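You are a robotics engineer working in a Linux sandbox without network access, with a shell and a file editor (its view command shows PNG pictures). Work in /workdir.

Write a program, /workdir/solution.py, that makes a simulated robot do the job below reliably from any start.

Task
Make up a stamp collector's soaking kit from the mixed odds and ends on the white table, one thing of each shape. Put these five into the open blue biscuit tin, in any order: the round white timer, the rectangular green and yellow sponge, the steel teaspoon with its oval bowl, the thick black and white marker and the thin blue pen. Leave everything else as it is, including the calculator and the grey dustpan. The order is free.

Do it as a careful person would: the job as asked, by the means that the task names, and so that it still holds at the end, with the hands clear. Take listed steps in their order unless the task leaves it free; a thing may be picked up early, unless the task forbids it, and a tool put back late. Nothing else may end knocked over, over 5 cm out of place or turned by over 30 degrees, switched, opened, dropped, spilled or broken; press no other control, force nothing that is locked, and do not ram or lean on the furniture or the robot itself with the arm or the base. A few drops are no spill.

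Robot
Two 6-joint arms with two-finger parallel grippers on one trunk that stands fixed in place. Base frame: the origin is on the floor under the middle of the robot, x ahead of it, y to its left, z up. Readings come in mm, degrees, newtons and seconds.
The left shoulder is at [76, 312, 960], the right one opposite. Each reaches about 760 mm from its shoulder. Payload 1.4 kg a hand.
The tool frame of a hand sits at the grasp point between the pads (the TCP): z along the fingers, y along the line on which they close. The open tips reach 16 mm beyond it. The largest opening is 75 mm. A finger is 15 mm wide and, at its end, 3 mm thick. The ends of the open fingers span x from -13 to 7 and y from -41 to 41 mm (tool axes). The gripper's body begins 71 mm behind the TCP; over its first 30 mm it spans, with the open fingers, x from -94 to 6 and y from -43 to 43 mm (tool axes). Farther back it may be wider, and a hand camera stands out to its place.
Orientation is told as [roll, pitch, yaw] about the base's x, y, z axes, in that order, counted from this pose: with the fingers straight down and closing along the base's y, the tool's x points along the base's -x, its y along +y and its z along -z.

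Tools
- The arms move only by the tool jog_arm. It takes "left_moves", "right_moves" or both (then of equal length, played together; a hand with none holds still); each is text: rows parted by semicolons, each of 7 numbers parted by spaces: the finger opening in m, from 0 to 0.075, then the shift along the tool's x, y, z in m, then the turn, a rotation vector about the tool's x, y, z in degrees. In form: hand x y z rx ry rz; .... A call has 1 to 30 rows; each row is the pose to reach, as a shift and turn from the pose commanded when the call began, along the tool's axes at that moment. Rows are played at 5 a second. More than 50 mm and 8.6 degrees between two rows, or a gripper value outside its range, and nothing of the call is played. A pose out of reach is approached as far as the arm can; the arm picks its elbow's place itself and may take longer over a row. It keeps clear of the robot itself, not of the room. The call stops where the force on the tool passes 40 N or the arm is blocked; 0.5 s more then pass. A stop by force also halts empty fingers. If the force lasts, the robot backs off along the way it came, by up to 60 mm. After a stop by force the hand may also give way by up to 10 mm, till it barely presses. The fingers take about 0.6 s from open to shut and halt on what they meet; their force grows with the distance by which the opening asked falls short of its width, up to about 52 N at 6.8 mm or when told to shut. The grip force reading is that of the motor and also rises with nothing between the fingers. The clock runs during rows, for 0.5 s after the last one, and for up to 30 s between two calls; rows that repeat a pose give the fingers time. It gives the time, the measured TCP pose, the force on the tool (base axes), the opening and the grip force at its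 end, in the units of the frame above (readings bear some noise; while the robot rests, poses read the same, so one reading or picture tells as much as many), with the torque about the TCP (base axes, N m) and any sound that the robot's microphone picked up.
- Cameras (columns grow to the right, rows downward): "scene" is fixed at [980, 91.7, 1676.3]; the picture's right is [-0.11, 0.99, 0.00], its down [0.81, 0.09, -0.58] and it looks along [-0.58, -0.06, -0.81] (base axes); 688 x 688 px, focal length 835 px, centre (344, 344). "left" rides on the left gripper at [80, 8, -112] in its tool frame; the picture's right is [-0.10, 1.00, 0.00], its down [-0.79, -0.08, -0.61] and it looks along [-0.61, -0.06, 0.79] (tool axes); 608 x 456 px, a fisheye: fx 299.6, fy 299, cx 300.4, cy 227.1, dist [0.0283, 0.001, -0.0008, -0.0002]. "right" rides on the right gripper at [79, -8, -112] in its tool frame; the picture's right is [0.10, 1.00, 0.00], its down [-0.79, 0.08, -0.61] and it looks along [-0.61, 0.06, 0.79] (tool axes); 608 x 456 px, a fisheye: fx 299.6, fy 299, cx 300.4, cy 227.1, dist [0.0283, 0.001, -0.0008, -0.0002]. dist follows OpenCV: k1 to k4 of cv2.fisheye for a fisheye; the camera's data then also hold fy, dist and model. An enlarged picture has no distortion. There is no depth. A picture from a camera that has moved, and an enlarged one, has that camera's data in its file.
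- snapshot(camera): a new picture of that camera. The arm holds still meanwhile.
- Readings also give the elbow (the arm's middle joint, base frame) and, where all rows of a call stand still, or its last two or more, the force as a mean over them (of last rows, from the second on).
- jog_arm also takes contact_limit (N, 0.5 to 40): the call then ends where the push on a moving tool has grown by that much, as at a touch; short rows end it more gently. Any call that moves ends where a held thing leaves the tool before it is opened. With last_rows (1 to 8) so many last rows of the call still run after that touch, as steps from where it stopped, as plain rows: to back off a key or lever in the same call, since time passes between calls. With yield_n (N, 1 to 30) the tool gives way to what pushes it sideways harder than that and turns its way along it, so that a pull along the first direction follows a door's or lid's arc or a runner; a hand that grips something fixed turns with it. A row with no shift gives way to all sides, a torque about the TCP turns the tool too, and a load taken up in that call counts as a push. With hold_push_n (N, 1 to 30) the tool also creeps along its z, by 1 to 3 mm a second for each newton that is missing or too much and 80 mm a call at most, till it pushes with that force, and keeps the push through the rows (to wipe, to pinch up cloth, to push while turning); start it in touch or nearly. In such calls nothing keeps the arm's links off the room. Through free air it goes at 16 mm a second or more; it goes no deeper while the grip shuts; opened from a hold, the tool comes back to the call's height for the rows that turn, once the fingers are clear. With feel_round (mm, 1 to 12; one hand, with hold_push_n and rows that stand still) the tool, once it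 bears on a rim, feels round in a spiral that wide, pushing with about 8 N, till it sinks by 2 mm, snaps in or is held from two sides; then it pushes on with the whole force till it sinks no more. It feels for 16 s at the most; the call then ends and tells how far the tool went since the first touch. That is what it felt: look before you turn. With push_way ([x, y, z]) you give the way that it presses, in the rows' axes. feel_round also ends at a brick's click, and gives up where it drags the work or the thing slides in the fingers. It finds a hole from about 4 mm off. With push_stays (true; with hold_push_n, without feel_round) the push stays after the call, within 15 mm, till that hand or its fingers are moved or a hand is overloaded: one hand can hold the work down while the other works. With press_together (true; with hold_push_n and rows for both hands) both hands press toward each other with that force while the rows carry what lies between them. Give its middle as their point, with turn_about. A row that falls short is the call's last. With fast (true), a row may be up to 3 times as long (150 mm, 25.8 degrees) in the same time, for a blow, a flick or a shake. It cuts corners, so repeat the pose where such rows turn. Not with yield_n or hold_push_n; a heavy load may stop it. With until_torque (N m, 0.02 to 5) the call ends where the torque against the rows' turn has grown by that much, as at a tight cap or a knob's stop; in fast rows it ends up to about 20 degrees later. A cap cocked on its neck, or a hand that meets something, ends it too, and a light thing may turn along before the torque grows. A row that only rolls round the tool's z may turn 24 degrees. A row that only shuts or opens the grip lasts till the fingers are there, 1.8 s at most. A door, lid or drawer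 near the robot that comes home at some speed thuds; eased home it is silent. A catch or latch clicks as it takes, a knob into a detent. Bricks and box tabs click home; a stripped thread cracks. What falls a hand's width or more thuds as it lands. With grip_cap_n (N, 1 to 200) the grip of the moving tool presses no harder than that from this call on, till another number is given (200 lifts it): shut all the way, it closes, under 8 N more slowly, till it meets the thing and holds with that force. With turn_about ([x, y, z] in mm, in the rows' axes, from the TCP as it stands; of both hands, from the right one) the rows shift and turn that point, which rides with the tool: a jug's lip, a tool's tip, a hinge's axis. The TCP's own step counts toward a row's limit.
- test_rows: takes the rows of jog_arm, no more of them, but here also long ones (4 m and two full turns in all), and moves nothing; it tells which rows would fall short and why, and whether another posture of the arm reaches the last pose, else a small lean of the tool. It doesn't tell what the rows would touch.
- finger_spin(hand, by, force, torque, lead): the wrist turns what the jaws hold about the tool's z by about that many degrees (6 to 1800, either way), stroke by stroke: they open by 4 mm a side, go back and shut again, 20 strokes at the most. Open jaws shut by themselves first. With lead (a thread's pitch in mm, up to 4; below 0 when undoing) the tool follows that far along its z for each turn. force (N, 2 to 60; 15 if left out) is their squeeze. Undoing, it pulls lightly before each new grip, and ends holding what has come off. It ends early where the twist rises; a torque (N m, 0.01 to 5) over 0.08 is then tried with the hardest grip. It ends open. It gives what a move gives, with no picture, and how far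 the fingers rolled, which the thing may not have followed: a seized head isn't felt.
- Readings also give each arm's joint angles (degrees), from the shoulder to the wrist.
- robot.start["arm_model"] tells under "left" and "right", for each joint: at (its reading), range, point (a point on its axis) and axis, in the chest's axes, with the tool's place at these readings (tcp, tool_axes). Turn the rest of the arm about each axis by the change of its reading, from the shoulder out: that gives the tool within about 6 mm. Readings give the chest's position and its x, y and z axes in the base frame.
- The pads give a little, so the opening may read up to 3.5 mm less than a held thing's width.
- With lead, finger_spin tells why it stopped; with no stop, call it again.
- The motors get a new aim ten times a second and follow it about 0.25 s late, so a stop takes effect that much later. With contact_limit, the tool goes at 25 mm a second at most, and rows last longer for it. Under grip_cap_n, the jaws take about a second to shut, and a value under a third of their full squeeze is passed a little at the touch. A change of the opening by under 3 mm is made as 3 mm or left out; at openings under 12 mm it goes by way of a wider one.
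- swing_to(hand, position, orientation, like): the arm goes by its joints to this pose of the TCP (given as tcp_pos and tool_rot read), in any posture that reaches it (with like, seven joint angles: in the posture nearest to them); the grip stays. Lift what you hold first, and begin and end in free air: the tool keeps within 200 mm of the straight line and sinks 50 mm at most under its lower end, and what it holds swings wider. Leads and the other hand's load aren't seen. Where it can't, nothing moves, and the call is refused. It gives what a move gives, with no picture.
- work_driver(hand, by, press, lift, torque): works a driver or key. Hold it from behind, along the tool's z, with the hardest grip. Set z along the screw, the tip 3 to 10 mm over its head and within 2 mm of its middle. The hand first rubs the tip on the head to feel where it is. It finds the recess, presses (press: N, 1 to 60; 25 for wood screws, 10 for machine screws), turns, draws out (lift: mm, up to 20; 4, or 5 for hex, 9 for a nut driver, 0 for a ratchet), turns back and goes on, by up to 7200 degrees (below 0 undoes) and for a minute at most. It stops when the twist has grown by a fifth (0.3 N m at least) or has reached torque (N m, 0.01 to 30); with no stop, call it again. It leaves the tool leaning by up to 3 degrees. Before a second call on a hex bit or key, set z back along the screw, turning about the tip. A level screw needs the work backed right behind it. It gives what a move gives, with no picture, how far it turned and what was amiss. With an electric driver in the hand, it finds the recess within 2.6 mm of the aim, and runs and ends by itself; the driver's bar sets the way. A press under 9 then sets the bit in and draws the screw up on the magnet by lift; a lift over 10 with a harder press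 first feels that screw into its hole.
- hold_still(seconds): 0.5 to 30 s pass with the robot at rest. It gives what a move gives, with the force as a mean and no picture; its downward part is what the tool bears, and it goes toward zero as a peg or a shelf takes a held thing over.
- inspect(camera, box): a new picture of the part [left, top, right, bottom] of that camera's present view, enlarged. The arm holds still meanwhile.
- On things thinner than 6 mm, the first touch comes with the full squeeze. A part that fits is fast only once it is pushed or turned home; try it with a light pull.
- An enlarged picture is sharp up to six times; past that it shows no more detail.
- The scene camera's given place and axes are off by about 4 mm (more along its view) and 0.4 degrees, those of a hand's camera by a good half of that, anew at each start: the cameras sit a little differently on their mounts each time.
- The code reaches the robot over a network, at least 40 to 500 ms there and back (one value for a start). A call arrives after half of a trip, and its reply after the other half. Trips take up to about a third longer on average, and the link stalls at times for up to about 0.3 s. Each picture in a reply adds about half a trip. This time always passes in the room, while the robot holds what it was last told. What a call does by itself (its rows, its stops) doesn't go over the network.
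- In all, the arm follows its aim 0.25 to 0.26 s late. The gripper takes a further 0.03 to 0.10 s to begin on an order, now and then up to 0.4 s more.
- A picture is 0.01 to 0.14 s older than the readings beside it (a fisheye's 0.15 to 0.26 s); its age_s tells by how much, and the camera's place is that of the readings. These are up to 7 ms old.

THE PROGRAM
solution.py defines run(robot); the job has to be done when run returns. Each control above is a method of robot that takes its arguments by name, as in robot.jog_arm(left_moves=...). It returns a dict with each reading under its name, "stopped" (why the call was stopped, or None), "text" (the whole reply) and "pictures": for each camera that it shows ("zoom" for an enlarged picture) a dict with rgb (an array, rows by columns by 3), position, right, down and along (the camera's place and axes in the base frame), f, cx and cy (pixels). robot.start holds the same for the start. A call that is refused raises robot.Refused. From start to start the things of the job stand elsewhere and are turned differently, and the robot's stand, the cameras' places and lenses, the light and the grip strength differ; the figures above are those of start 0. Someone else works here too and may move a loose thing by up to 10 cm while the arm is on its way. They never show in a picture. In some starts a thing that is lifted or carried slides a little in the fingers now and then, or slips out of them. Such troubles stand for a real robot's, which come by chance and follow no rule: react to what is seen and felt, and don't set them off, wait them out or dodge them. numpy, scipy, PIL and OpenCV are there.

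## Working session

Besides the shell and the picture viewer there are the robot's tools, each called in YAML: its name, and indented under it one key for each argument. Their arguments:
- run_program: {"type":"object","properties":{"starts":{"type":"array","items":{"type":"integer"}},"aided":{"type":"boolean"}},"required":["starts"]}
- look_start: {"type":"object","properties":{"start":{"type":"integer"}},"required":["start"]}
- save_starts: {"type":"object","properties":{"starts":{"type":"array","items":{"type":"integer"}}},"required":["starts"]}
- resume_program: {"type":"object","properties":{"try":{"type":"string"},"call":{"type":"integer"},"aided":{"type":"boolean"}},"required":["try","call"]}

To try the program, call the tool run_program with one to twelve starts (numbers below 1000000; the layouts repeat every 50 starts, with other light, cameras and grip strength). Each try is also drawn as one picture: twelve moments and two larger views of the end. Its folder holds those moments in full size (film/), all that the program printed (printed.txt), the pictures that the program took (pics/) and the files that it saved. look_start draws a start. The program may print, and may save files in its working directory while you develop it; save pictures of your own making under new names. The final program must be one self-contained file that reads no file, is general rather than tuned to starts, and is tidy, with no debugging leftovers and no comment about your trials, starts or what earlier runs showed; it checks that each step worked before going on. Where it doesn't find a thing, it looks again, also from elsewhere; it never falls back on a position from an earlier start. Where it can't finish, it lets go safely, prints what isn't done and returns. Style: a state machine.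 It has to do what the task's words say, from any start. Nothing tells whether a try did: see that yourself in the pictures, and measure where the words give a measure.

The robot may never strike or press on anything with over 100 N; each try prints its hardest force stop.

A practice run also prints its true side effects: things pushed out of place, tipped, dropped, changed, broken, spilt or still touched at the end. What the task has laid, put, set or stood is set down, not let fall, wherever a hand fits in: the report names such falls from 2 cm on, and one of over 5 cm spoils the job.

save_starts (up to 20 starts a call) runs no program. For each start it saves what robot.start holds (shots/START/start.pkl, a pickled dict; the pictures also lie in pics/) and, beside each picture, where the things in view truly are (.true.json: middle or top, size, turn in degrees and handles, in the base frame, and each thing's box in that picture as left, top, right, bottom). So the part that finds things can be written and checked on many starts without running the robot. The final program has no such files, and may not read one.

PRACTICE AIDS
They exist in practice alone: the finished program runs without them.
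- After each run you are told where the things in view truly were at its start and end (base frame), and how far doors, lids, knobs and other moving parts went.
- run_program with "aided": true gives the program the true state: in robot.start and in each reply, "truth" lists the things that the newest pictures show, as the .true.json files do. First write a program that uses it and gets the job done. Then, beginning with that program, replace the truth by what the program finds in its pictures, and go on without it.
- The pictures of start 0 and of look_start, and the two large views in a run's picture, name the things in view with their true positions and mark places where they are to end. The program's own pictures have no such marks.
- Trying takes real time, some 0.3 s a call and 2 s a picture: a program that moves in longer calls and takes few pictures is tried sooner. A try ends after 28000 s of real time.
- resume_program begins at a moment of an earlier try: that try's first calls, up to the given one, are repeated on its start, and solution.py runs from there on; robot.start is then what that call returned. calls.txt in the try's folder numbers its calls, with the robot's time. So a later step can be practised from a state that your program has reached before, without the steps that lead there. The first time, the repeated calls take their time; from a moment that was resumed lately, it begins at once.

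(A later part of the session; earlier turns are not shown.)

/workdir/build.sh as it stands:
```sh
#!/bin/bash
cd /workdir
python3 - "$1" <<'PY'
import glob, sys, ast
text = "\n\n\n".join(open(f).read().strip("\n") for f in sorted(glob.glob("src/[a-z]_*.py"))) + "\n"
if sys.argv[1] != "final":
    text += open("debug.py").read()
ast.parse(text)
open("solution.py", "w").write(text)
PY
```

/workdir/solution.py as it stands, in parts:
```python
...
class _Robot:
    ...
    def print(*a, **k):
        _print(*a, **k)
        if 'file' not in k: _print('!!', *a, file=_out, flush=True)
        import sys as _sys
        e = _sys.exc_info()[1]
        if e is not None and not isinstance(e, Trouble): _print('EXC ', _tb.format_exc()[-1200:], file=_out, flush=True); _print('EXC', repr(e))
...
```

```bash
cd /workdir && cat src/e_world.py src/d_body.py
```

```text
# ---------------------------------------------------------------- keeping track of the table

KIT = (SPOON, PEN, SPONGE, MARKER, TIMER)
BULKY = (SPONGE, TIMER)  # they may lie on top of the others
LANDMARKS = (TIN, SPONGE, TIMER, MARKER, PEN, PAN, SPOON)  # the surest first
SHAPES = (FUNNEL, *LANDMARKS)
MOUTH = TIN.parts[0].points
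TIN_RADIUS, TIN_FLOOR, PAN_FLOOR = 95.0, 4.0, 3.5
MAP_CELL = 4.0

# Standard deviations of twists (three angles, three shifts).
ERROR_AT_START = {"left": (3.5, 3.5, 3, 5, 5, 5), "right": (3.5, 3.5, 3, 5, 5, 5), "scene": (0.4, 0.4, 0.4, 5, 5, 7)}
ERROR_PER_ROW = np.array([0.3, 0.3, 0.25, 1.2, 1.2, 1.2])
SIGHTING_NOISE = np.array([0.4, 0.4, 0.4, 0.6, 0.6, 0.8])
NEWLY_FOUND = np.array([1.0, 1.0, 30, 40, 40, 1.2])
SEARCH_SPREAD = np.array([1.5, 1.5, 20, 20, 20, 1.5])
JUST_LAID = np.array([3.0, 3.0, 8, 8, 8, 2.5])
JOSTLED = np.array([0.0, 0.0, 2, 8, 8, 0])
ON_A_HEAP = np.array([5.0, 5.0, 20, 20, 20, 6.0])
KEPT_LEVEL = {PAN: np.array([0.15, 0.15, 1, 1, 1, 1])}  # tilted, its outline would also suit its own rim
CERTAIN = 0.8  # a match that needs no closer look

# A picture with the told pose of what carries its camera, the camera's pose on that, and the camera's way to take one.
Shot = namedtuple("Shot", "camera view told mount take")


def square(at, reach):
    """The corners of an area around a pose."""
    return at[:2, 3] + [[-reach], [reach]]


def spin_range(shape, middle=0.0, reach=180.0):
    """The turns about z at which a shape is looked for."""
    if not shape.period:
        return [middle]
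    reach = min(reach, shape.period / 2)
    return middle + np.arange(-np.floor(reach / 6), np.floor(reach / 6) + 1) * 6


class World:
    """A Kalman filter over the things' poses and the errors of the arms' readings and of the scene camera.

    An arm's error is a twist of its hand, in axes that turn with the arm.
    """

    def __init__(self):
        self.at = {}
        self.form = {thing: thing for thing in SHAPES}  # the way up that each thing lies
        self.touched = set()                            # the things that may have tipped over or fallen
        self.failed_grips = []                          # the poses of the hand
        self.error = {camera: np.zeros(6) for camera in ERROR_AT_START}
        self.slot = {key: slice(6 * i, 6 * i + 6) for i, key in enumerate((*SHAPES, *self.error))}
        self.covariance = np.zeros((6 * len(self.slot),) * 2)
        for camera, spread in ERROR_AT_START.items():
            self.loosen(camera, spread)
        self.map_size = np.ceil((WORK_AREA[1] - WORK_AREA[0]) / MAP_CELL).astype(int)
        self.bare = np.zeros(self.map_size, bool)

    def loosen(self, key, spread):
        self.covariance[self.slot[key], self.slot[key]] += np.diag(np.square(spread))

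    def put(self, thing, at, spread):
        self.at[thing] = at
        self.covariance[self.slot[thing], :] = self.covariance[:, self.slot[thing]] = 0.0
        self.loosen(thing, spread)

    def in_tin(self, point):
        return TIN in self.at and np.linalg.norm(point[:2] - self.at[TIN][:2, 3]) < TIN_RADIUS

    def packed(self, thing):
        return thing in KIT and thing in self.at and self.in_tin(self.at[thing][:3, 3])

    def contents(self):
        return [thing for thing in KIT if self.packed(thing)]

    def floor(self, point):
        """The height of what a thing of the kit would lie on at a point."""
        if self.in_tin(point):
            return TABLE + TIN_FLOOR
        if PAN in self.at:
            x, y, _ = apply(inverse(self.at[PAN]), point[None])[0]
            if -153 < x < 62 and abs(y) < 122:
                return TABLE + PAN_FLOOR * ramp(x, -153, -125)
        return TABLE

    # -- readings and true poses

    @staticmethod
    def error_axes(camera, told):
        if camera == "scene":
            return np.eye(6)
        return np.kron(np.eye(2), turn("z", bearing(camera, apply(told, WRIST)[..., 0, :])))

    def corrected(self, camera, told):
        """The true pose of a hand or of the scene camera."""
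        return nudged(told, self.error_axes(camera, told) @ self.error[camera])

    def as_read(self, side, tool):
        """The reading at which a hand truly has a pose."""
        told = tool
        for _ in range(2):
            told = nudged(tool, -self.error_axes(side, told) @ self.error[side])
        return told

    def slack(self, side, tool):
        return slack(side, self.as_read(side, tool))

    # -- the filter

    def sensitivity(self, shot, thing):
        """How the state moves the pose at which a thing appears in a shot."""
        carried = np.eye(6)
        carried[3:, :3] = np.radians(np.cross(np.eye(3), self.at[thing][:3, 3] - shot.told[:3, 3]).T)
        rows = np.zeros((6, len(self.covariance)))
        rows[:, self.slot[thing]] = np.eye(6)
        rows[:, self.slot[shot.camera]] = -carried @ self.error_axes(shot.camera, shot.told)
        return rows

    def absorb(self, shot, thing, sighting, gate=np.inf):
        """Updates the state by a sighting, unless it is too unlikely."""
        q, rows = np.linalg.qr(sighting.rows)
        surprise = q.T @ sighting.gaps - rows @ twist_between(sighting.pose, self.at[thing])
        model = rows @ self.sensitivity(shot, thing)
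        expected = model @ self.covariance @ model.T + rows * SIGHTING_NOISE ** 2 @ rows.T + np.eye(len(rows))
        if surprise @ np.linalg.solve(expected, surprise) > gate:
            return False
        gain = np.linalg.solve(expected, model @ self.covariance).T
        step = gain @ surprise
        self.covariance -= gain @ expected @ gain.T
        for key in self.at:
            self.at[key] = nudged(self.at[key], step[self.slot[key]])
        for key in self.error:
            self.error[key] += step[self.slot[key]]
        return True

    def relocate(self, shot, thing, form, sighting):
        """Starts afresh with a thing that is new or has been moved; what is in the tin goes with the tin."""
        position = sighting.pose[:3, 3]
        if thing is TIN and TIN in self.at:
            shift = (position - self.at[TIN][:3, 3]) * [1, 1, 0]
            for content in self.contents():
                self.put(content, shifted(self.at[content], shift), JUST_LAID)
        if thing in KIT and self.in_tin(position):
            self.put(thing, sighting.pose, ON_A_HEAP)
        else:
            height = self.floor(position) if thing in KIT else TABLE
            level = flat_pose(*position[:2], height, yaw_of(sighting.pose))
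            self.put(thing, level, NEWLY_FOUND * KEPT_LEVEL.get(thing, 1))
        self.form[thing] = form
        self.absorb(shot, thing, sighting)

    # -- finding things in a shot

    def view_of(self, shot):
        return shot.view.seen_from(self.corrected(shot.camera, shot.told) @ shot.mount)

    def view_toward(self, shot, thing):
        """The view with what stands in front of a known thing masked out."""
        view = self.view_of(shot)
        distance = np.linalg.norm(self.at[thing][:3, 3] - view.eye)
        if self.packed(thing):
            view.open *= view.cover(apply(self.at[TIN], MOUTH), 1)
        for other in {TIN, *BULKY} & set(self.at) - {thing}:
            nested = TIN in (thing, other) and (self.packed(thing) or self.packed(other))
            if not nested and np.linalg.norm(self.at[other][:3, 3] - view.eye) < distance:
                view.block(self.form[other].points(self.at[other]), 2)
        return view

    def guesses(self, shot, view, thing, reversible):
        """Likely apparent poses of a known thing, each with the spread that is left about it."""
        at, form, model = self.at[thing], self.form[thing], self.sensitivity(shot, thing)
        doubt = model @ self.covariance @ model.T + np.diag(SIGHTING_NOISE ** 2)
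        ray = at[:3, 3] - view.eye
        level = np.c_[np.zeros((3, 2)), [0, 0, 1], np.eye(3, 2) * [[1], [1], [0]], np.r_[-ray[:2] / ray[2], 0]]
        level = level if form.period else level[:2]
        expected = level @ doubt @ level.T
        gain = np.linalg.solve(expected + 2 * np.eye(len(level)), level @ doubt).T
        spread = 2 * np.sqrt(np.diag(doubt))
        yield at, spread
        if reversible and form in (PEN, MARKER):
            yield at @ flat_pose(2 * form.parts[0].points[:, 0].mean(), 0.0, 0.0, 180), spread
        reach = 3 * np.sqrt(np.diag(expected)[:2, None].T) + 8
        for found in candidates(view, form, at[:2, 3] + [[-1], [1]] * reach, at[2, 3],
                                spin_range(form, yaw_of(at), 1.5 * spread[2]))[:2]:
            offset = np.r_[found[:2, 3] - at[:2, 3], wrapped(yaw_of(found) - yaw_of(at))]
            yield nudged(at, gain @ offset[:len(level)]), spread

    def hangs(self, shot, thing, tips):
        """Whether a thing appears lifted and against one of the fingertips, rather than where it lay."""
        view, at, form = self.view_toward(shot, thing), self.at[thing], self.form[thing]
        lift = tips[:, 2].min() + PAD[2] - at[2, 3] - form.size[2]
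        guesses = shifted(at, grid((-6, 6), (-6, 6), (0, lift)))
        best = max((fit(view, form, guess, ON_A_HEAP) for guess in guesses), key=lambda s: s.merit)
        touching = view.read(view.cover(form.points(best.pose), 14), view.project(tips)[None]).any()
        return touching and best.beats(0.8 * form.sure) and best.pose[2, 3] - at[2, 3] > 0.55 * lift

    def track(self, shot, thing, may_have_moved):
        """Looks for a thing near where it should be, and tells whether it is there."""
        view, at, form = self.view_toward(shot, thing), self.at[thing], self.form[thing]
        border = np.vstack([outline.points for outline in outlines(form, at, view.eye, 6.0)])
        if view.read(view.open, view.project(border)[None]).mean() < 0.25 or view.pixel_size(at[:3, 3]) > 2.2:
            return False
        guesses = self.guesses(shot, view, thing, may_have_moved)
        best = max((fit(view, form, *guess) for guess in guesses), key=lambda s: s.merit)
        if best.beats(0.8 * form.sure) and self.absorb(shot, thing, best, gate=35.0):
            return True
        if not best.beats(max(form.sure, 0.65)):
            return False
        self.loosen(shot.camera, ERROR_AT_START[shot.camera])  # it may be the camera that has moved
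        if may_have_moved:
            self.relocate(shot, thing, form, best)
        return may_have_moved

    def hunches(self, shot, thing, forms, area, inside, margin):
        """The likeliest forms and sightings of a thing all over an area, inside the tin or outside it."""
        view = self.view_of(shot)
        if inside:
            view.open *= view.cover(apply(self.at[TIN], MOUTH), 1)
        for other, at in self.at.items():
            nested = (other is TIN and inside) or (thing is TIN and self.packed(other))
            see_into = other is PAN and thing is not SPOON  # the pan's bright edges look like a spoon's handle
            beneath = inside and thing in BULKY and other in KIT and other not in BULKY
            if other is not thing and not (nested or see_into or beneath):
                for part in self.form[other].parts:
                    view.block(apply(at, part.points), 1)
        found, spread = [], ON_A_HEAP if inside else SEARCH_SPREAD * KEPT_LEVEL.get(thing, 1)
        for form in forms:
            for at in candidates(view, form, area, TABLE + inside * TIN_FLOOR, spin_range(form))[:6]:
                if thing in KIT:
                    at = shifted(at, (self.floor(at[:3, 3]) - at[2, 3]) * UP)
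                sighting = fit(view, form, fit(view, form, at, spread).pose, spread)
                where = sighting.pose[:3, 3]
                in_place = thing not in KIT or self.in_tin(where) == inside
                clear = view.pixel_size(where) < 2.0 and view.shows(form.parts[0].points, sighting.pose) > 0.3
                if in_place and clear and sighting.beats(form.sure + margin):
                    found.append((form, sighting))
        return sorted(found, key=lambda item: 0.7 * item[0].sure - item[1].merit)

    def search(self, shot, thing, area, inside):
        """Looks for a thing inside or outside the tin, enlarging what is doubtful. Tells whether it was found."""
        unlikely = self.packed(thing) and not inside if thing in KIT else thing in self.at
        margin = 0.15 * unlikely
        forms = (thing, *OTHER_FORMS.get(thing, ())) if thing in self.touched else (thing,)
        for form, sighting in self.hunches(shot, thing, forms, area, inside, margin - 0.17)[:3]:
            source = shot
            if thing in KIT and sighting.match < CERTAIN + margin:
                source = shot.take(self.view_of(shot).box_around(form.points(sighting.pose)), shot.view.white)
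                closer = self.hunches(source, thing, (form,), square(sighting.pose, 25), inside, margin)
                sighting = closer[0][1] if closer else None
            if sighting and sighting.beats(form.sure + margin):
                self.relocate(source, thing, form, sighting)
                return True
        return False

    def observe(self, shot, on_table=(), in_tin=()):
        """Updates the known things by a shot and searches it for the named ones. Gives those that it shows."""
        named = (*on_table, *in_tin)
        seen = {thing for thing in LANDMARKS if thing in self.at and self.track(shot, thing, thing in named)}
        for thing in SHAPES:
            searches = []
            if thing in on_table and (thing not in seen or self.packed(thing)):
                if thing in self.at and not self.packed(thing):
                    searches.append((square(self.at[thing], 110), False))
                searches.append((WORK_AREA, False))
            if thing in in_tin and thing not in seen and TIN in self.at:
                searches.append((square(self.at[TIN], TIN_RADIUS), True))
            if any(self.search(shot, thing, area, inside) for area, inside in searches):
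                seen.add(thing)
        if len(seen) >= 2 and TIN in self.at:
            self.note_bare_table(self.view_of(shot))
        return seen

    def take_away(self, thing):
        """Forgets where a thing lay. The gap that it made in the bare table closes."""
        cells = np.round((self.form[thing].points(self.at.pop(thing))[:, :2] - WORK_AREA[0]) / MAP_CELL)
        bare = self.bare.astype(np.uint8)
        footprint = cv2.fillConvexPoly(np.zeros_like(bare), cv2.convexHull(cells[:, ::-1].astype(np.int32)), 1)
        self.bare |= (cv2.dilate(footprint, disc(5)) & cv2.morphologyEx(bare, cv2.MORPH_CLOSE, disc(8))) > 0

    def note_bare_table(self, view):
        spots = WORK_AREA[0] + MAP_CELL * grid(*map(range, self.map_size))
        points = np.c_[spots, np.full(len(spots), TABLE)].reshape(*self.map_size, 3)
        near = np.linalg.norm(points - view.eye, axis=2) < min(2.0 * view.picture["f"], 2.5 * (view.eye[2] - TABLE))
        light = near & (view.read(view.cues["table"][0] * view.open, view.project(points)) > 0.7)
        _, patches = cv2.connectedComponents(cv2.erode(light.astype(np.uint8), np.ones((3, 3))))
        beside_tin = np.linalg.norm(points[..., :2] - self.at[TIN][:2, 3], axis=2) < TIN_RADIUS + 50
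        table = np.isin(patches, patches[beside_tin & (patches > 0)])
        self.bare |= cv2.dilate(table.astype(np.uint8), np.ones((3, 3))) > 0


def take_picture(robot, camera, box=None):
    if box:
        return robot.inspect(camera=camera, box=box)["pictures"]["zoom"]
    return robot.snapshot(camera=camera)["pictures"][camera]


class SceneCamera:
    def __init__(self, robot, world):
        self.robot, self.world = robot, world

    def shot(self, box=None, white=None, picture=None):
        view = View(picture or take_picture(self.robot, "scene", box), white)
        return Shot("scene", view, view.camera, np.eye(4), self.shot)

    def look(self, on_table=(), in_tin=(), picture=None):
        return self.world.observe(self.shot(picture=picture), on_table, in_tin)


# ---------------------------------------------------------------- the hand's form, in tool axes

# Cuts through a finger from its tip to its root: z, the x of its slanted edge, its thickness.
FINGER = np.array([(15.6, -5.3, 2.9), (4, -16.2, 4.9), (-12, -26.8, 7.9), (-25, -35.2, 13.5),
                   (-35, -41.3, 17.6), (-45, -62, 21.9), (-55, -96, 25), (-68, -96, 25)])
FINGER_BACK = 6.1
FULL_OPENING = 75.0
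PAD = np.array([0.0, 0.0, 8.0])
WRIST = np.array([[-44.0, 0.0, -166.5]])
MOTOR = grid((-72, -16), (-30, 30), (-190, -84))


def finger_edge(gap, side, slanted, outer):
    """One of the four long edges of a finger, from its tip to its root."""
    z, edge, thickness = FINGER.T
    return np.c_[np.where(slanted, edge, FINGER_BACK), side * (gap / 2 + outer * thickness), z]


def finger_edges(gap, side):
    return np.array([finger_edge(gap, side, slanted, outer) for slanted in (0, 1) for outer in (0, 1)])


def fingertips(gap):
    return np.vstack([finger_edges(gap, side)[:, 0] for side in (-1, 1)])


def hand_bodies(gap):
    """The convex parts of a hand that its own camera sees."""
    pieces = [finger_edges(gap, side)[:, i:i + 2].reshape(-1, 3) for side in (-1, 1) for i in range(len(FINGER) - 1)]
    cuts = np.linspace(-1, 1, 6) * max(gap / 2 + 25, 45)
    return pieces + [grid((-96, 7), cuts[i:i + 2], (-84, -63)) for i in range(5)] + [MOTOR]


def hand_points(gap):
    """Points on the edges by which a hand could touch something, and on the line between its fingertips."""
    fingers = [wire(edge, 6.0) for side in (-1, 1) for edge in finger_edges(gap, side)]
    fingers.append(wire(np.array([(0, -gap / 2, FINGER[0, 0]), (0, gap / 2, FINGER[0, 0])]), 3.0))
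    rims = [wire(np.array([(-94, -43, z), (7, -43, z), (7, 43, z), (-94, 43, z), (-94, -43, z)]), 9.0)
            for z in (-62, -84)]
    stalk = grid(range(-16, 75, 9), (-14, 14), (-113,))
    camera = grid((70, 80, 90, 101), (-23, 0, 23), (-135, -120, -104))
    return np.vstack(fingers + rims + [stalk, camera, MOTOR, lathe((70, 0))[::4] + WRIST])


def finger_offset(view, gap):
    """How far the fingers lie from where a view in tool axes expects them."""
    points, normals = [], []
    for side in (-1, 1):
        corners = np.vstack([finger_edge(gap, side, 0, 1)[6::-1], finger_edge(gap, side, 0, 0)[:1],
                             finger_edge(gap, side, 1, 0)[:5]])
        steps = np.repeat(np.diff(corners, axis=0), 4, axis=0)
        points.append(np.repeat(corners[:-1], 4, axis=0) + steps * (np.arange(len(steps))[:, None] % 4 + 0.5) / 4)
        normals.append(side * unit(np.cross(points[-1] - view.eye, steps)))
    points, normals, offset = np.vstack(points), np.vstack(normals), np.zeros(3)
    for reach in (7.0, 6.0, 4.0, 3.0, 2.0, 1.5):
        gaps, strength, seen = edges(view, Outline(Part(None, "finger", 1.0), points + offset, normals), reach)
        weights = ramp(strength, 0.3, 0.6) * seen / (1 + (3 * gaps / reach) ** 2)
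        weighted = normals.T * weights
        offset += np.linalg.solve(weighted @ normals + 0.06 * np.eye(3), weighted @ gaps - 0.06 * offset)
    return offset


# ---------------------------------------------------------------- the arms' reach

SHOULDERS = {"left": np.array([60.0, 300.0, 960.0]), "right": np.array([60.0, -300.0, 960.0])}
SHOULDER_OFFSET, UPPER_ARM, FOREARM, WRIST_LINK = 20.0, 264.0, 252.0, 73.7


def bearing(side, point):
    return np.degrees(np.arctan2(point[..., 1] - SHOULDERS[side][1], point[..., 0] - SHOULDERS[side][0]))


def posture(side, tool):
    """The wrist's bearing, distance and height from the shoulder, then the hand's tilt, side lean and roll."""
    wrist = apply(tool, WRIST)[..., 0, :]
    azimuth, offset = bearing(side, wrist), wrist - SHOULDERS[side]
    angles = Rotation.from_matrix(turn("z", -azimuth) @ tool[..., :3, :3] @ FINGERS_DOWN).as_euler("YXZ", degrees=True)
    place = np.stack([azimuth, np.hypot(offset[..., 0], offset[..., 1]), offset[..., 2]], -1)
    return np.concatenate([place, angles * [-1, 1, 1]], -1)


def tool_in(side, postures):
    azimuth, distance, height = np.moveaxis(postures[..., :3], -1, 0)
    around = turn("z", azimuth)
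    rotation = around @ turn("YXZ", postures[..., 3:] * [-1, 1, 1]) @ FINGERS_DOWN
    wrist = SHOULDERS[side] + distance[..., None] * around[..., 0] + height[..., None] * UP
    return pose(rotation, wrist - rotation @ WRIST[0])


def slack(side, tool):
    """Roughly how many mm a pose lies inside the arm's reach and joint ranges."""
    _, distance, height, tilt, lean, roll = np.moveaxis(posture(side, tool), -1, 0)
    out = distance - SHOULDER_OFFSET - WRIST_LINK * np.sin(np.radians(tilt))
    up = height + WRIST_LINK * np.cos(np.radians(tilt))
    span = np.hypot(out, up)
    bend = np.arccos(np.clip((FOREARM ** 2 + span ** 2 - UPPER_ARM ** 2) / (2 * FOREARM * span), -1, 1))
    wrist_angle = 76 + np.degrees(np.arctan2(up, out) - bend) - tilt
    return np.min([UPPER_ARM + FOREARM - 4 - span, out - 150,
                   3 * (87 - wrist_angle), 3 * (80 - abs(lean)), 3 * (116 - abs(roll))], axis=0)


def drawn_in(side, postures):
    """The postures with the wrist brought nearer to the shoulder where it is out of reach."""
    postures = postures.copy()
    for _ in range(3):
        beyond = np.clip(3 - slack(side, tool_in(side, postures)), 0, 15)
        postures[..., 1] -= beyond * (postures[..., 1] > 350)
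    return postures
```

```bash
cd /workdir && ./build.sh final && wc solution.py && awk 'length>120' solution.py | wc -l && grep -n -i -E "truth|debug|open\(|pickle|imwrite|start [0-9]|trial" solution.py | head; sed -n 1,40p solution.py; python3 -m pyflakes solution.py 2>/dev/null | head
```

```text
 1669  9753 81082 solution.py
0
"""Puts the timer, sponge, teaspoon, marker and pen into the biscuit tin.

Lengths are in mm and angles in degrees, unless a name says otherwise. A pose is a 4 x 4 matrix.
"""
from collections import Counter, namedtuple
from copy import copy
from dataclasses import dataclass, replace
from enum import Enum, auto

import cv2
import numpy as np
from scipy.spatial.transform import Rotation

TABLE = 750.0
UP = np.array([0.0, 0.0, 1.0])
FINGERS_DOWN = np.diag([-1.0, 1.0, -1.0])
WORK_AREA = np.array([[230.0, -570.0], [820.0, 440.0]])


# ---------------------------------------------------------------- geometry

def unit(v):
    return v / np.maximum(np.linalg.norm(v, axis=-1, keepdims=True), 1e-9)


def pose(rotation, position):
    """One pose, or a stack of them."""
    out = np.zeros(np.broadcast_shapes(np.shape(rotation)[:-2], np.shape(position)[:-1]) + (4, 4))
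    out[..., :3, :3], out[..., :3, 3], out[..., 3, 3] = rotation, position, 1.0
    return out


def turn(axes, angles):
    return Rotation.from_euler(axes, angles, degrees=True).as_matrix()


def flat_pose(x, y, z, yaw):
    return pose(turn("z", yaw), np.stack(np.broadcast_arrays(x, y, z), -1))
```

```bash
cd /workdir && cat debug.py && cat brief.sh
```

```text
# ================= development wrapper (not part of the final program)
import time as _time, traceback as _tb, pickle as _pk
np.set_printoptions(suppress=True, linewidth=200, precision=1)
_out = None; _job = None; _truth = {}; _n = [0]; _shots = []
def _log(*a): print(*a, file=_out, flush=True)
_NAMES={'biscuit tin':TIN,'kitchen timer':TIMER,'sponge':SPONGE,'marker pen':MARKER,'pen':PEN,'teaspoon':SPOON}
class _Robot:
    def __init__(s, r): s.r = r; s.start = r.start; s.Refused = r.Refused
    def __getattr__(s, name):
        def call(**kw):
            rep = getattr(s.r, name)(**kw); _n[0] += 1
            for t in rep.get('truth') or []:
                if t['name'] in _NAMES and 'centre' in t: _truth[_NAMES[t['name']]] = t
            s.last = rep
            if rep.get('stopped'): _log('   STOP', rep['stopped'], '|', rep['text'][:400].replace('\n',' '))
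            elif 'sound' in rep.get('text','') or 'heard' in rep.get('text',''): _log('   SOUND', [l for l in rep['text'].split('\n') if 'sound' in l or 'heard' in l])
            return rep
        return call
def _wrap(cls, name, after=None, before=None):
    f = getattr(cls, name)
    def g(self, *a, **k):
        m = before(self, *a, **k) if before else None
        r = f(self, *a, **k)
        if after: after(self, r, m, *a, **k)
        return r
    setattr(cls, name, g)
for _s in State:
    if _s is not State.DONE:
        _wrap(Job, _s.name.lower(), before=lambda j, _s=_s: _log(f'[{_n[0]}] {_s.name} {j.thing.name if j.thing else ""}'))
def _desc(side, tool): return 'xyz %s post %s slack %.0f' % (tool[:3,3].round(), posture(side, tool)[3:].round(), _job.world.slack(side, tool))
_wrap(Job, 'choose', after=lambda j, r, m: _log('   grip', j.thing.name, j.chosen_grip.side, 'cost %.1f' % j.chosen_grip.cost, j.goals[0].name, _desc(j.arm.side, j.chosen_grip.tool), 'bank %.0f open %.0f standoff %.0f' % (np.degrees(np.arcsin(j.chosen_grip.tool[2,1])), j.chosen_grip.opening, j.chosen_grip.standoff)) if r is State.APPROACH else None)
def _after_carry(j, r, m):
    if r is State.SET_DOWN:
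        c=j.world.at[TIN][:3,3]; q=apply(inverse(flat_pose(*c[:2],754,bearing('right',c))),j.place.at[None,:3,3])[0]
        _log('   place cost %.1f fall %.0f' % (j.place.cost, j.place.fall), q.round() if j.goals[0] is Goal.TIN else j.goals[0].name, _desc(j.arm.side, j.place.tool))
_wrap(Job, 'carry', after=_after_carry)
_wrap(Arm, 'travel', after=lambda a, r, m, goal: _log('   travel miss', twist_between(a.tool, goal), 'goal post', a.posture_for(goal).round(), 'slack %.0f' % a.world.slack(a.side, goal), 'now', posture(a.side, a.reading).round(), 'J', a.robot.last.get(a.side + '_joint angles')))
_steps = []
def _after_lower(a, r, m, goal, over, *up):
    d = twist_between(goal, a.tool)
    _log('   lower', ' '.join(_steps), '-> left %.1f' % r, 'lat(tool)', goal[:3,:3].T @ np.r_[d[3:5],0], 'rot', goal[:3,:3].T @ d[:3], 'F', a.robot.last.get(a.side+'_force'), 'at', a.tool[:3,3].round())
_wrap(Arm, 'lower', after=_after_lower, before=lambda a, *r: _steps.clear())
_wrap(Arm, 'glide', before=lambda a, tool, *r: a.tool[2,3], after=lambda a, r, m, tool, *x: _steps.append('%.0f/%.0f' % (m - a.tool[2,3], m - tool[2,3])))
_wrap(Arm, 'set_fingers', after=lambda a, r, m, o, **k: _log('   fingers', o, '->', a.gap, 'force', a.robot.last.get(a.side+'_finger_force'), 'moved', twist_between(m, a.tool)[3:]), before=lambda a, *r, **k: a.tool)
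_fits = []
_fit0 = fit
def fit(view, shape, guess, spread):
    s = _fit0(view, shape, guess, spread); _fits.append((shape, s.match, s.shown)); return s
def _after_load(a, r, m, view):
    _log('   held', twist_between(m, a.held), 'match %.2f shown %.2f' % max((f[1:] for f in _fits), key=lambda f: f[0]*min(f[1],.7)), 'n', len(_fits), 'gap', a.gap)
_wrap(Arm, 'find_load', before=lambda a, v: (_fits.clear(), a.held.copy())[1], after=_after_load)
def _before_obs(w, shot, wanted=(), inside=()):
    _fits.clear()
    arm = _job.arms.get(shot.camera) if _job else None
    _shots.append(dict(camera=shot.camera, picture=shot.view.picture, told=shot.told, mount=shot.mount, open=shot.view.open > .5, wanted=[s.name for s in wanted], inside=[s.name for s in inside],
        at={k.name: v.copy() for k, v in w.at.items()}, error={k: v.copy() for k, v in w.error.items()}, cov=w.covariance.copy(), bare=w.bare.copy(),
        form={k.name: ((k,) + OTHER_FORMS.get(k, ())).index(v) for k, v in w.form.items()}, touched=[k.name for k in w.touched], load=arm.load.name if arm and arm.load else None, held=arm.held if arm else None, gap=arm.gap if arm else None, truth={k.name: v for k, v in _truth.items()}))
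def _after_obs(w, seen, m, shot, wanted=(), inside=()):
    best = {}
    for s, mt, sh in _fits: best[s] = max(best.get(s, (0, 0)), (mt, sh), key=lambda f: f[0]*min(f[1],.7))
    _log('   look#%d' % (len(_shots)-1), shot.camera, ' '.join(('+' if s in [w.form[x] for x in seen] else '-') + s.name[:4] + ('' if s in SHAPES else '*') + '%.2f/%.1f' % b for s, b in best.items()), 'err', w.error[shot.camera], 'TRUE tin %s' % _truth[TIN]['centre'] if TIN in _truth else '')
    v = w.view_of(shot); im = v.picture['rgb'].copy(); im[v.open < .5] //= 2
    arm = _job.arms.get(shot.camera)
    todo = [(w.form[s], at, (0,255,0) if s in seen else (255,0,0)) for s, at in w.at.items()] + ([(arm.load, arm.tool @ arm.held, (255,255,0))] if arm and arm.load else [])
    for s, at, col in todo:
        for o in outlines(s, at, v.eye, 3.0):
            for x, y in np.clip(v.project(o.points), -9, 2000): cv2.circle(im, (int(round(x)), int(round(y))), 0, col, -1)
    cv2.putText(im, str(len(_shots)-1), (4, 20), 0, .7, (255,255,0), 2)
    cv2.imwrite('look%03d.jpg' % (len(_shots)-1), im[..., ::-1], [1, 92])
_wrap(World, 'relocate', before=lambda w, shot, shape, form, g: _log('   reloc', shape.name + ('' if form is shape else ' FORM%s' % (form.size,)), g.pose[:3,3].round(), 'was', w.at[shape][:3,3].round() if shape in w.at else None, '%.2f/%.1f' % (g.match, g.shown), 'zoom' if 'model' not in shot.view.picture and shot.view.picture['f'] != _job.robot.start['pictures']['scene']['f'] else ''))
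def _after_hangs(w, r, m, shot, thing, tips):
    lift = tips[:,2].min() + 8 - w.at[thing][2,3] - 31
    _log('   hangs', r, 'lift %.0f' % lift, 'at z %.0f' % w.at[thing][2,3], ' '.join('%.2f/%.1f' % f[1:] for f in _fits), 'TRUE %s' % _truth[thing]['centre'] if thing in _truth else '')
    cv2.imwrite('hang%03d.jpg' % _n[0], shot.view.picture['rgb'][..., ::-1], [1, 92])
_wrap(World, 'hangs', before=lambda *a: _fits.clear(), after=_after_hangs)
_wrap(World, 'observe', before=_before_obs, after=_after_obs)
_print = print
def run(robot):
    global _out, _job, print
    _out = open('out.txt', 'w'); _truth.clear(); _shots.clear(); _n[0] = 0; t0 = _time.process_time()
    def print(*a, **k):
        _print(*a, **k)
        if 'file' not in k: _print('!!', *a, file=_out, flush=True)
        import sys as _sys
        e = _sys.exc_info()[1]
        if e is not None and not isinstance(e, Trouble): _print('EXC ', _tb.format_exc()[-1200:], file=_out, flush=True); _print('EXC', repr(e))
    _job = None
    try:
        _job = Job(_Robot(robot)); _job.run()
    except Exception:
        print(_tb.format_exc()[-1200:])
    _log('cpu %.0f s, calls %d' % (_time.process_time() - t0, _n[0]))
    _pk.dump(_shots, open('shots.pkl', 'wb'))
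#!/bin/bash
# brief.sh run [from-pattern] : compact log
grep -v "fingers [1-9]" /workdir/runs/$1/out.txt | sed 's/ err \[.*//; s/ lat(tool).*F / F /; s/  */ /g' | cut -c1-170
```

run_program:
  starts: [601,612,623,634,645,656,667,678,689,690]
  aided: false

```text
start 601: the program ran to its end; ended at 561 s after 376 calls; force stops 0; side effects: none; picture: runs/055_start601/film.png
truly, at the start (base frame, mm): kitchen timer middle [590.0, 199.0, 771.0], turned -90.0 degrees; biscuit tin top [622.0, -109.0, 754.0], turned -8.0 degrees; sponge middle [573.0, 94.0, 770.0]; marker pen middle [650.0, 139.0, 763.0], turned -90.0 degrees; teaspoon middle [426.0, -134.0, 757.0], turned -94.0 degrees; pen middle [629.0, -389.0, 755.0], turned 176.0 degrees; biscuit tin middle [622.0, -109.0, 792.0], turned -8.0 degrees
truly, at the end (base frame, mm): kitchen timer middle [620.0, -82.0, 803.0], turned -82.0 degrees; sponge middle [614.0, -82.0, 770.0]; marker pen middle [626.0, -131.0, 763.0], turned -170.0 degrees; teaspoon middle [639.0, -148.0, 761.0], turned -160.0 degrees; pen middle [626.0, -117.0, 760.0], turned -169.0 degrees
truly, parts that move: dial turns from 0 (shut) to 355 (open) degrees: 0 at the start, 0 to 0 on the way, 0 at the end
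approach, teaspoon: not where it was
All five things are in the tin.

start 612: the program ran to its end; ended at 377 s after 302 calls; force stops 0; side effects: none; picture: runs/055_start612/film.png
truly, at the start (base frame, mm): kitchen timer middle [540.0, 185.0, 771.0], turned -90.0 degrees; biscuit tin top [528.0, -123.0, 754.0], turned -4.0 degrees; sponge middle [523.0, 80.0, 770.0]; marker pen middle [600.0, 125.0, 763.0], turned -90.0 degrees; teaspoon middle [389.0, -222.0, 757.0], turned -85.0 degrees; pen middle [454.0, -351.0, 755.0], turned -72.0 degrees; dial middle [540.0, 185.0, 802.0], turned to 0.0 degrees (shut 0.0, open 355.0); biscuit tin middle [528.0, -123.0, 792.0], turned -4.0 degrees; dustpan middle [618.0, 125.0, 782.0], turned 180.0 degrees
truly, at the end (base frame, mm): kitchen timer middle [516.0, -93.0, 803.0], turned -79.0 degrees; biscuit tin top [528.0, -123.0, 754.0], turned -4.0 degrees; sponge middle [518.0, -90.0, 770.0]; marker pen middle [531.0, -144.0, 762.0], turned -163.0 degrees; teaspoon middle [537.0, -163.0, 761.0], turned -157.0 degrees; pen middle [525.0, -131.0, 758.0], turned 17.0 degrees
truly, parts that move: dial turns from 0 (shut) to 355 (open) degrees: 0 at the start, 0 to 0 on the way, 0 at the end
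aim, sponge: it isn't seen as it was from above
All five things are in the tin.

start 623: the program ran to its end; ended at 639 s after 438 calls; force stops 0; side effects: none; picture: runs/055_start623/film.png
truly, at the start (base frame, mm): kitchen timer middle [590.0, 154.0, 771.0], turned -90.0 degrees; biscuit tin top [644.0, -164.0, 754.0], turned 12.0 degrees; sponge middle [573.0, 49.0, 770.0]; marker pen middle [650.0, 94.0, 763.0], turned -90.0 degrees; teaspoon middle [452.0, -242.0, 757.0], turned 96.0 degrees; pen middle [454.0, -459.0, 755.0], turned -23.0 degrees; dial middle [590.0, 154.0, 802.0], turned to 0.0 degrees (shut 0.0, open 355.0); biscuit tin middle [644.0, -164.0, 792.0], turned 12.0 degrees
truly, at the end (base frame, mm): kitchen timer middle [639.0, -142.0, 803.0], turned -115.0 degrees; biscuit tin top [643.0, -164.0, 754.0], turned 12.0 degrees; sponge middle [634.0, -138.0, 770.0]; marker pen middle [651.0, -198.0, 763.0], turned -159.0 degrees; teaspoon middle [655.0, -216.0, 761.0], turned 17.0 degrees; pen middle [647.0, -182.0, 759.0], turned 17.0 degrees
truly, parts that move: dial turns from 0 (shut) to 355 (open) degrees: 0 at the start, 0 to 0 on the way, 0 at the end
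search, teaspoon: not found
search, teaspoon: not found
lift, marker: not held: the fingers stand at 0 mm
All five things are in the tin.

start 634: the program ran to its end; ended at 588 s after 367 calls; force stops 0; side effects: none; picture: runs/055_start634/film.png
truly, at the start (base frame, mm): kitchen timer middle [583.0, 230.0, 771.0], turned -90.0 degrees; biscuit tin top [624.0, -80.0, 754.0], turned 97.0 degrees; sponge middle [566.0, 125.0, 770.0]; marker pen middle [643.0, 170.0, 763.0], turned -90.0 degrees; teaspoon middle [385.0, 21.0, 757.0], turned -91.0 degrees; pen middle [475.0, -302.0, 755.0], turned 100.0 degrees; biscuit tin middle [624.0, -80.0, 792.0], turned 97.0 degrees
truly, at the end (base frame, mm): kitchen timer middle [622.0, -50.0, 803.0], turned -75.0 degrees; biscuit tin top [627.0, -77.0, 754.0], turned 97.0 degrees; sponge middle [613.0, -49.0, 770.0]; marker pen middle [650.0, -125.0, 763.0], turned 32.0 degrees; teaspoon middle [634.0, -111.0, 761.0], turned -153.0 degrees; pen middle [623.0, -95.0, 759.0], turned -159.0 degrees
truly, parts that move: dial turns from 0 (shut) to 355 (open) degrees: 0 at the start, 0 to 0.1 on the way, 0.1 at the end
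lift, timer: the left arm was stopped: stopped in row 4 (left hand): the held thing left the tool; the commanded pose is now the measured one
All five things are in the tin.

start 645: the program ran to its end; ended at 503 s after 363 calls; force stops 0; side effects: none; picture: runs/055_start645/film.png
truly, at the start (base frame, mm): kitchen timer middle [653.0, 230.0, 771.0], turned -90.0 degrees; biscuit tin top [698.0, -124.0, 754.0], turned -79.0 degrees; sponge middle [636.0, 125.0, 770.0]; marker pen middle [713.0, 170.0, 763.0], turned -90.0 degrees; teaspoon middle [473.0, -70.0, 757.0], turned -124.0 degrees; pen middle [501.0, -237.0, 755.0], turned 142.0 degrees
truly, at the end (base frame, mm): kitchen timer middle [692.0, -139.0, 779.0], turned -45.0 degrees; sponge middle [682.0, -78.0, 787.0]; marker pen middle [715.0, -181.0, 762.0], turned 22.0 degrees; teaspoon middle [706.0, -164.0, 761.0], turned -163.0 degrees; pen middle [712.0, -142.0, 759.0], turned -163.0 degrees
truly, parts that move: dial turns from 0 (shut) to 355 (open) degrees: 0 at the start, 0 to 0 on the way, 0 at the end
set_down, sponge: the hand met something 11 mm early
aim, marker: it isn't seen as it was from above
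All five things are in the tin.

start 656: the program ran to its end; ended at 482 s after 330 calls; force stops 0; side effects: none; picture: runs/055_start656/film.png
truly, at the start (base frame, mm): kitchen timer middle [537.0, 180.0, 771.0], turned -90.0 degrees; biscuit tin top [600.0, -119.0, 754.0], turned 93.0 degrees; sponge middle [520.0, 75.0, 770.0]; marker pen middle [597.0, 120.0, 763.0], turned -90.0 degrees; teaspoon middle [372.0, -230.0, 757.0], turned 128.0 degrees; pen middle [464.0, -321.0, 755.0], turned 94.0 degrees; biscuit tin middle [600.0, -119.0, 792.0], turned 93.0 degrees; dial middle [537.0, 180.0, 802.0], turned to 0.0 degrees (shut 0.0, open 355.0)
truly, at the end (base frame, mm): kitchen timer middle [597.0, -96.0, 803.0], turned -80.0 degrees; biscuit tin top [600.0, -119.0, 754.0], turned 93.0 degrees; sponge middle [586.0, -97.0, 770.0]; marker pen middle [611.0, -151.0, 764.0], turned 12.0 degrees; teaspoon middle [619.0, -166.0, 761.0], turned -160.0 degrees; pen middle [600.0, -135.0, 759.0], turned -166.0 degrees; funnel middle [677.0, -370.0, 856.0], turned -90.0 degrees
truly, parts that move: dial turns from 0 (shut) to 355 (open) degrees: 0 at the start, 0 to 0 on the way, 0 at the end
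All five things are in the tin.

start 667: the program ran to its end; ended at 425 s after 329 calls; force stops 0; side effects: none; picture: runs/055_start667/film.png
truly, at the start (base frame, mm): kitchen timer middle [546.0, 230.0, 771.0], turned -90.0 degrees; biscuit tin top [606.0, -100.0, 754.0], turned -90.0 degrees; sponge middle [529.0, 125.0, 770.0]; marker pen middle [606.0, 170.0, 763.0], turned -90.0 degrees; teaspoon middle [410.0, -189.0, 757.0], turned -141.0 degrees; pen middle [512.0, -358.0, 755.0], turned 83.0 degrees; biscuit tin middle [606.0, -100.0, 792.0], turned -90.0 degrees; dial middle [546.0, 230.0, 802.0], turned to 0.0 degrees (shut 0.0, open 355.0); funnel middle [677.0, -320.0, 856.0], turned -90.0 degrees
truly, at the end (base frame, mm): kitchen timer middle [597.0, -78.0, 803.0], turned -85.0 degrees; biscuit tin top [605.0, -102.0, 754.0], turned -90.0 degrees; sponge middle [594.0, -79.0, 770.0]; marker pen middle [617.0, -133.0, 764.0], turned 16.0 degrees; teaspoon middle [623.0, -150.0, 761.0], turned -157.0 degrees; pen middle [605.0, -121.0, 759.0], turned -163.0 degrees
truly, parts that move: dial turns from 0 (shut) to 355 (open) degrees: 0 at the start, 0 to 0 on the way, 0 at the end
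All five things are in the tin.

start 678: the program ran to its end; ended at 441 s after 314 calls; force stops 0; side effects: none; picture: runs/055_start678/film.png
truly, at the start (base frame, mm): kitchen timer middle [536.0, 230.0, 771.0], turned -90.0 degrees; biscuit tin top [564.0, -99.0, 754.0], turned 27.0 degrees; sponge middle [519.0, 125.0, 770.0]; marker pen middle [596.0, 170.0, 763.0], turned -90.0 degrees; teaspoon middle [338.0, -99.0, 757.0], turned 71.0 degrees; pen middle [386.0, -367.0, 755.0], turned 107.0 degrees; biscuit tin middle [564.0, -99.0, 792.0], turned 27.0 degrees; dial middle [536.0, 230.0, 802.0], turned to 0.0 degrees (shut 0.0, open 355.0); funnel middle [677.0, -320.0, 856.0], turned -90.0 degrees
truly, at the end (base frame, mm): kitchen timer middle [553.0, -72.0, 803.0], turned -87.0 degrees; biscuit tin top [564.0, -97.0, 754.0], turned 27.0 degrees; sponge middle [553.0, -70.0, 770.0]; marker pen middle [568.0, -132.0, 763.0], turned -151.0 degrees; teaspoon middle [577.0, -147.0, 761.0], turned 21.0 degrees; pen middle [570.0, -117.0, 759.0], turned -150.0 degrees
truly, parts that move: dial turns from 0 (shut) to 355 (open) degrees: 0 at the start, 0 to 0 on the way, 0 at the end
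All five things are in the tin.

start 689: the program ran to its end; ended at 362 s after 287 calls; force stops 0; side effects: none; picture: runs/055_start689/film.png
truly, at the start (base frame, mm): kitchen timer middle [509.0, 230.0, 771.0], turned -90.0 degrees; biscuit tin top [519.0, -101.0, 754.0], turned -85.0 degrees; sponge middle [492.0, 125.0, 770.0]; marker pen middle [569.0, 170.0, 763.0], turned -90.0 degrees; teaspoon middle [379.0, -80.0, 757.0], turned -90.0 degrees; pen middle [550.0, -349.0, 755.0], turned 135.0 degrees; biscuit tin middle [519.0, -101.0, 792.0], turned -85.0 degrees; dial middle [509.0, 230.0, 802.0], turned to 0.0 degrees (shut 0.0, open 355.0)
truly, at the end (base frame, mm): kitchen timer middle [514.0, -80.0, 803.0], turned 118.0 degrees; biscuit tin top [528.0, -110.0, 754.0], turned -88.0 degrees; sponge middle [520.0, -73.0, 770.0]; marker pen middle [540.0, -136.0, 762.0], turned -170.0 degrees; teaspoon middle [547.0, -153.0, 761.0], turned -163.0 degrees; pen middle [531.0, -116.0, 758.0], turned -166.0 degrees
truly, parts that move: dial turns from 0 (shut) to 355 (open) degrees: 0 at the start, 0 to 0 on the way, 0 at the end
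All five things are in the tin.

start 690: the program ran to its end; ended at 536 s after 354 calls; force stops 0; side effects: none; picture: runs/055_start690/film.png
truly, at the start (base frame, mm): kitchen timer middle [554.0, 180.0, 771.0], turned -90.0 degrees; biscuit tin top [590.0, -141.0, 754.0], turned -8.0 degrees; sponge middle [537.0, 75.0, 770.0]; marker pen middle [614.0, 120.0, 763.0], turned -90.0 degrees; teaspoon middle [366.0, -27.0, 757.0], turned 114.0 degrees; pen middle [401.0, -247.0, 755.0], turned 106.0 degrees; biscuit tin middle [590.0, -141.0, 792.0], turned -8.0 degrees
truly, at the end (base frame, mm): kitchen timer middle [584.0, -113.0, 803.0], turned -75.0 degrees; biscuit tin top [593.0, -136.0, 754.0], turned -8.0 degrees; sponge middle [584.0, -113.0, 770.0]; marker pen middle [603.0, -165.0, 767.0], turned 22.0 degrees; teaspoon middle [597.0, -184.0, 761.0], turned 15.0 degrees; pen middle [595.0, -152.0, 759.0], turned -162.0 degrees; funnel middle [677.0, -370.0, 856.0], turned -90.0 degrees
truly, parts that move: dial turns from 0 (shut) to 355 (open) degrees: 0 at the start, 0 to 0.1 on the way, 0.1 at the end
aim, timer: it isn't seen as it was from above
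approach, timer: not where it was
All five things are in the tin.
```

```bash
cd /workdir && cp solution.py final_055.py && cp -r src src_bak_055 && ls runs/055_start645 runs/055_start645/film && python3 -c "
from PIL import Image
im=Image.open('runs/055_start645/film.png'); print(im.size)"
```

```text
runs/055_start645:
calls.txt
film
film.png
pics
printed.txt
solution.py

runs/055_start645/film:
00_0s.png
01_29s.png
02_51s.png
03_86s.png
04_110s.png
05_139s.png
06_174s.png
07_224s.png
08_279s.png
09_364s.png
10_451s.png
11_503s.png
(1280, 1000)
```

View /workdir/runs/055_start645/film.png

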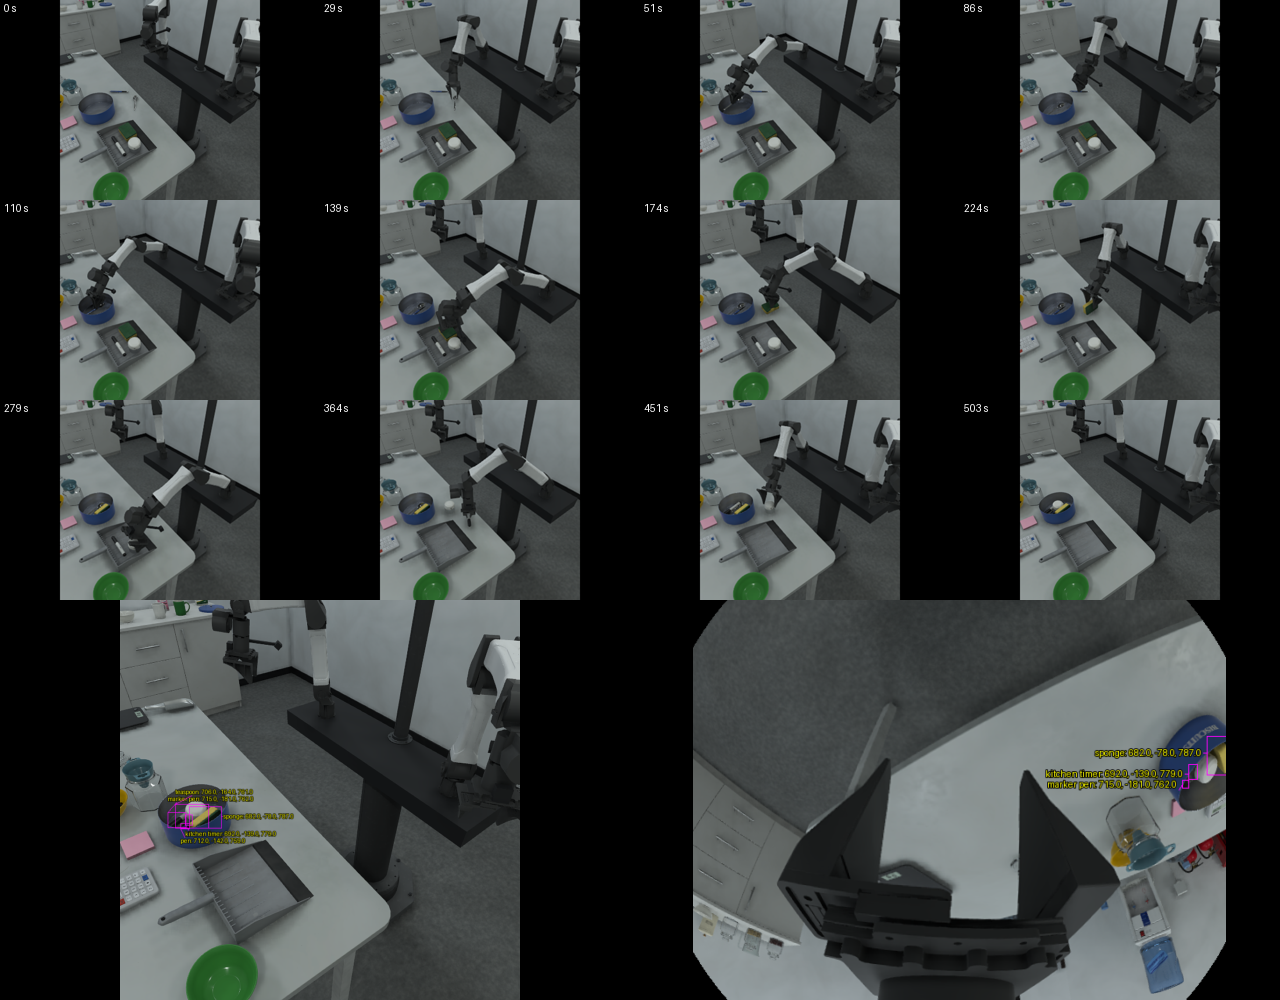

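```bash
cd /workdir && cat > ends.py <<'E'
import sys, glob
from PIL import Image, ImageDraw
runs=sorted(glob.glob('runs/%s_start*'%sys.argv[1]))
tiles=[]
for r in runs:
    fs=sorted(glob.glob(r+'/film/*.png'))
    a,b=[Image.open(f).convert('RGB') for f in (fs[0],fs[-1])]
    w,h=a.size
    box=(0,int(h*.25),int(w*.75),h)
    t=Image.new('RGB',(600,300))
    t.paste(a.crop(box).resize((300,300),Image.LANCZOS),(0,0)); t.paste(b.crop(box).resize((300,300),Image.LANCZOS),(300,0))
    ImageDraw.Draw(t).text((4,4),r.split('_')[-1],fill=(255,255,0)); tiles.append(t)
M=Image.new('RGB',(1800,300*((len(tiles)+2)//3)))
for i,t in enumerate(tiles): M.paste(t,(600*(i%3),300*(i//3)))
M.save('pics/ends.png'); print(a.size, M.size)
E
python3 ends.py 055
```

```text
(640, 400) (1800, 1200)
```

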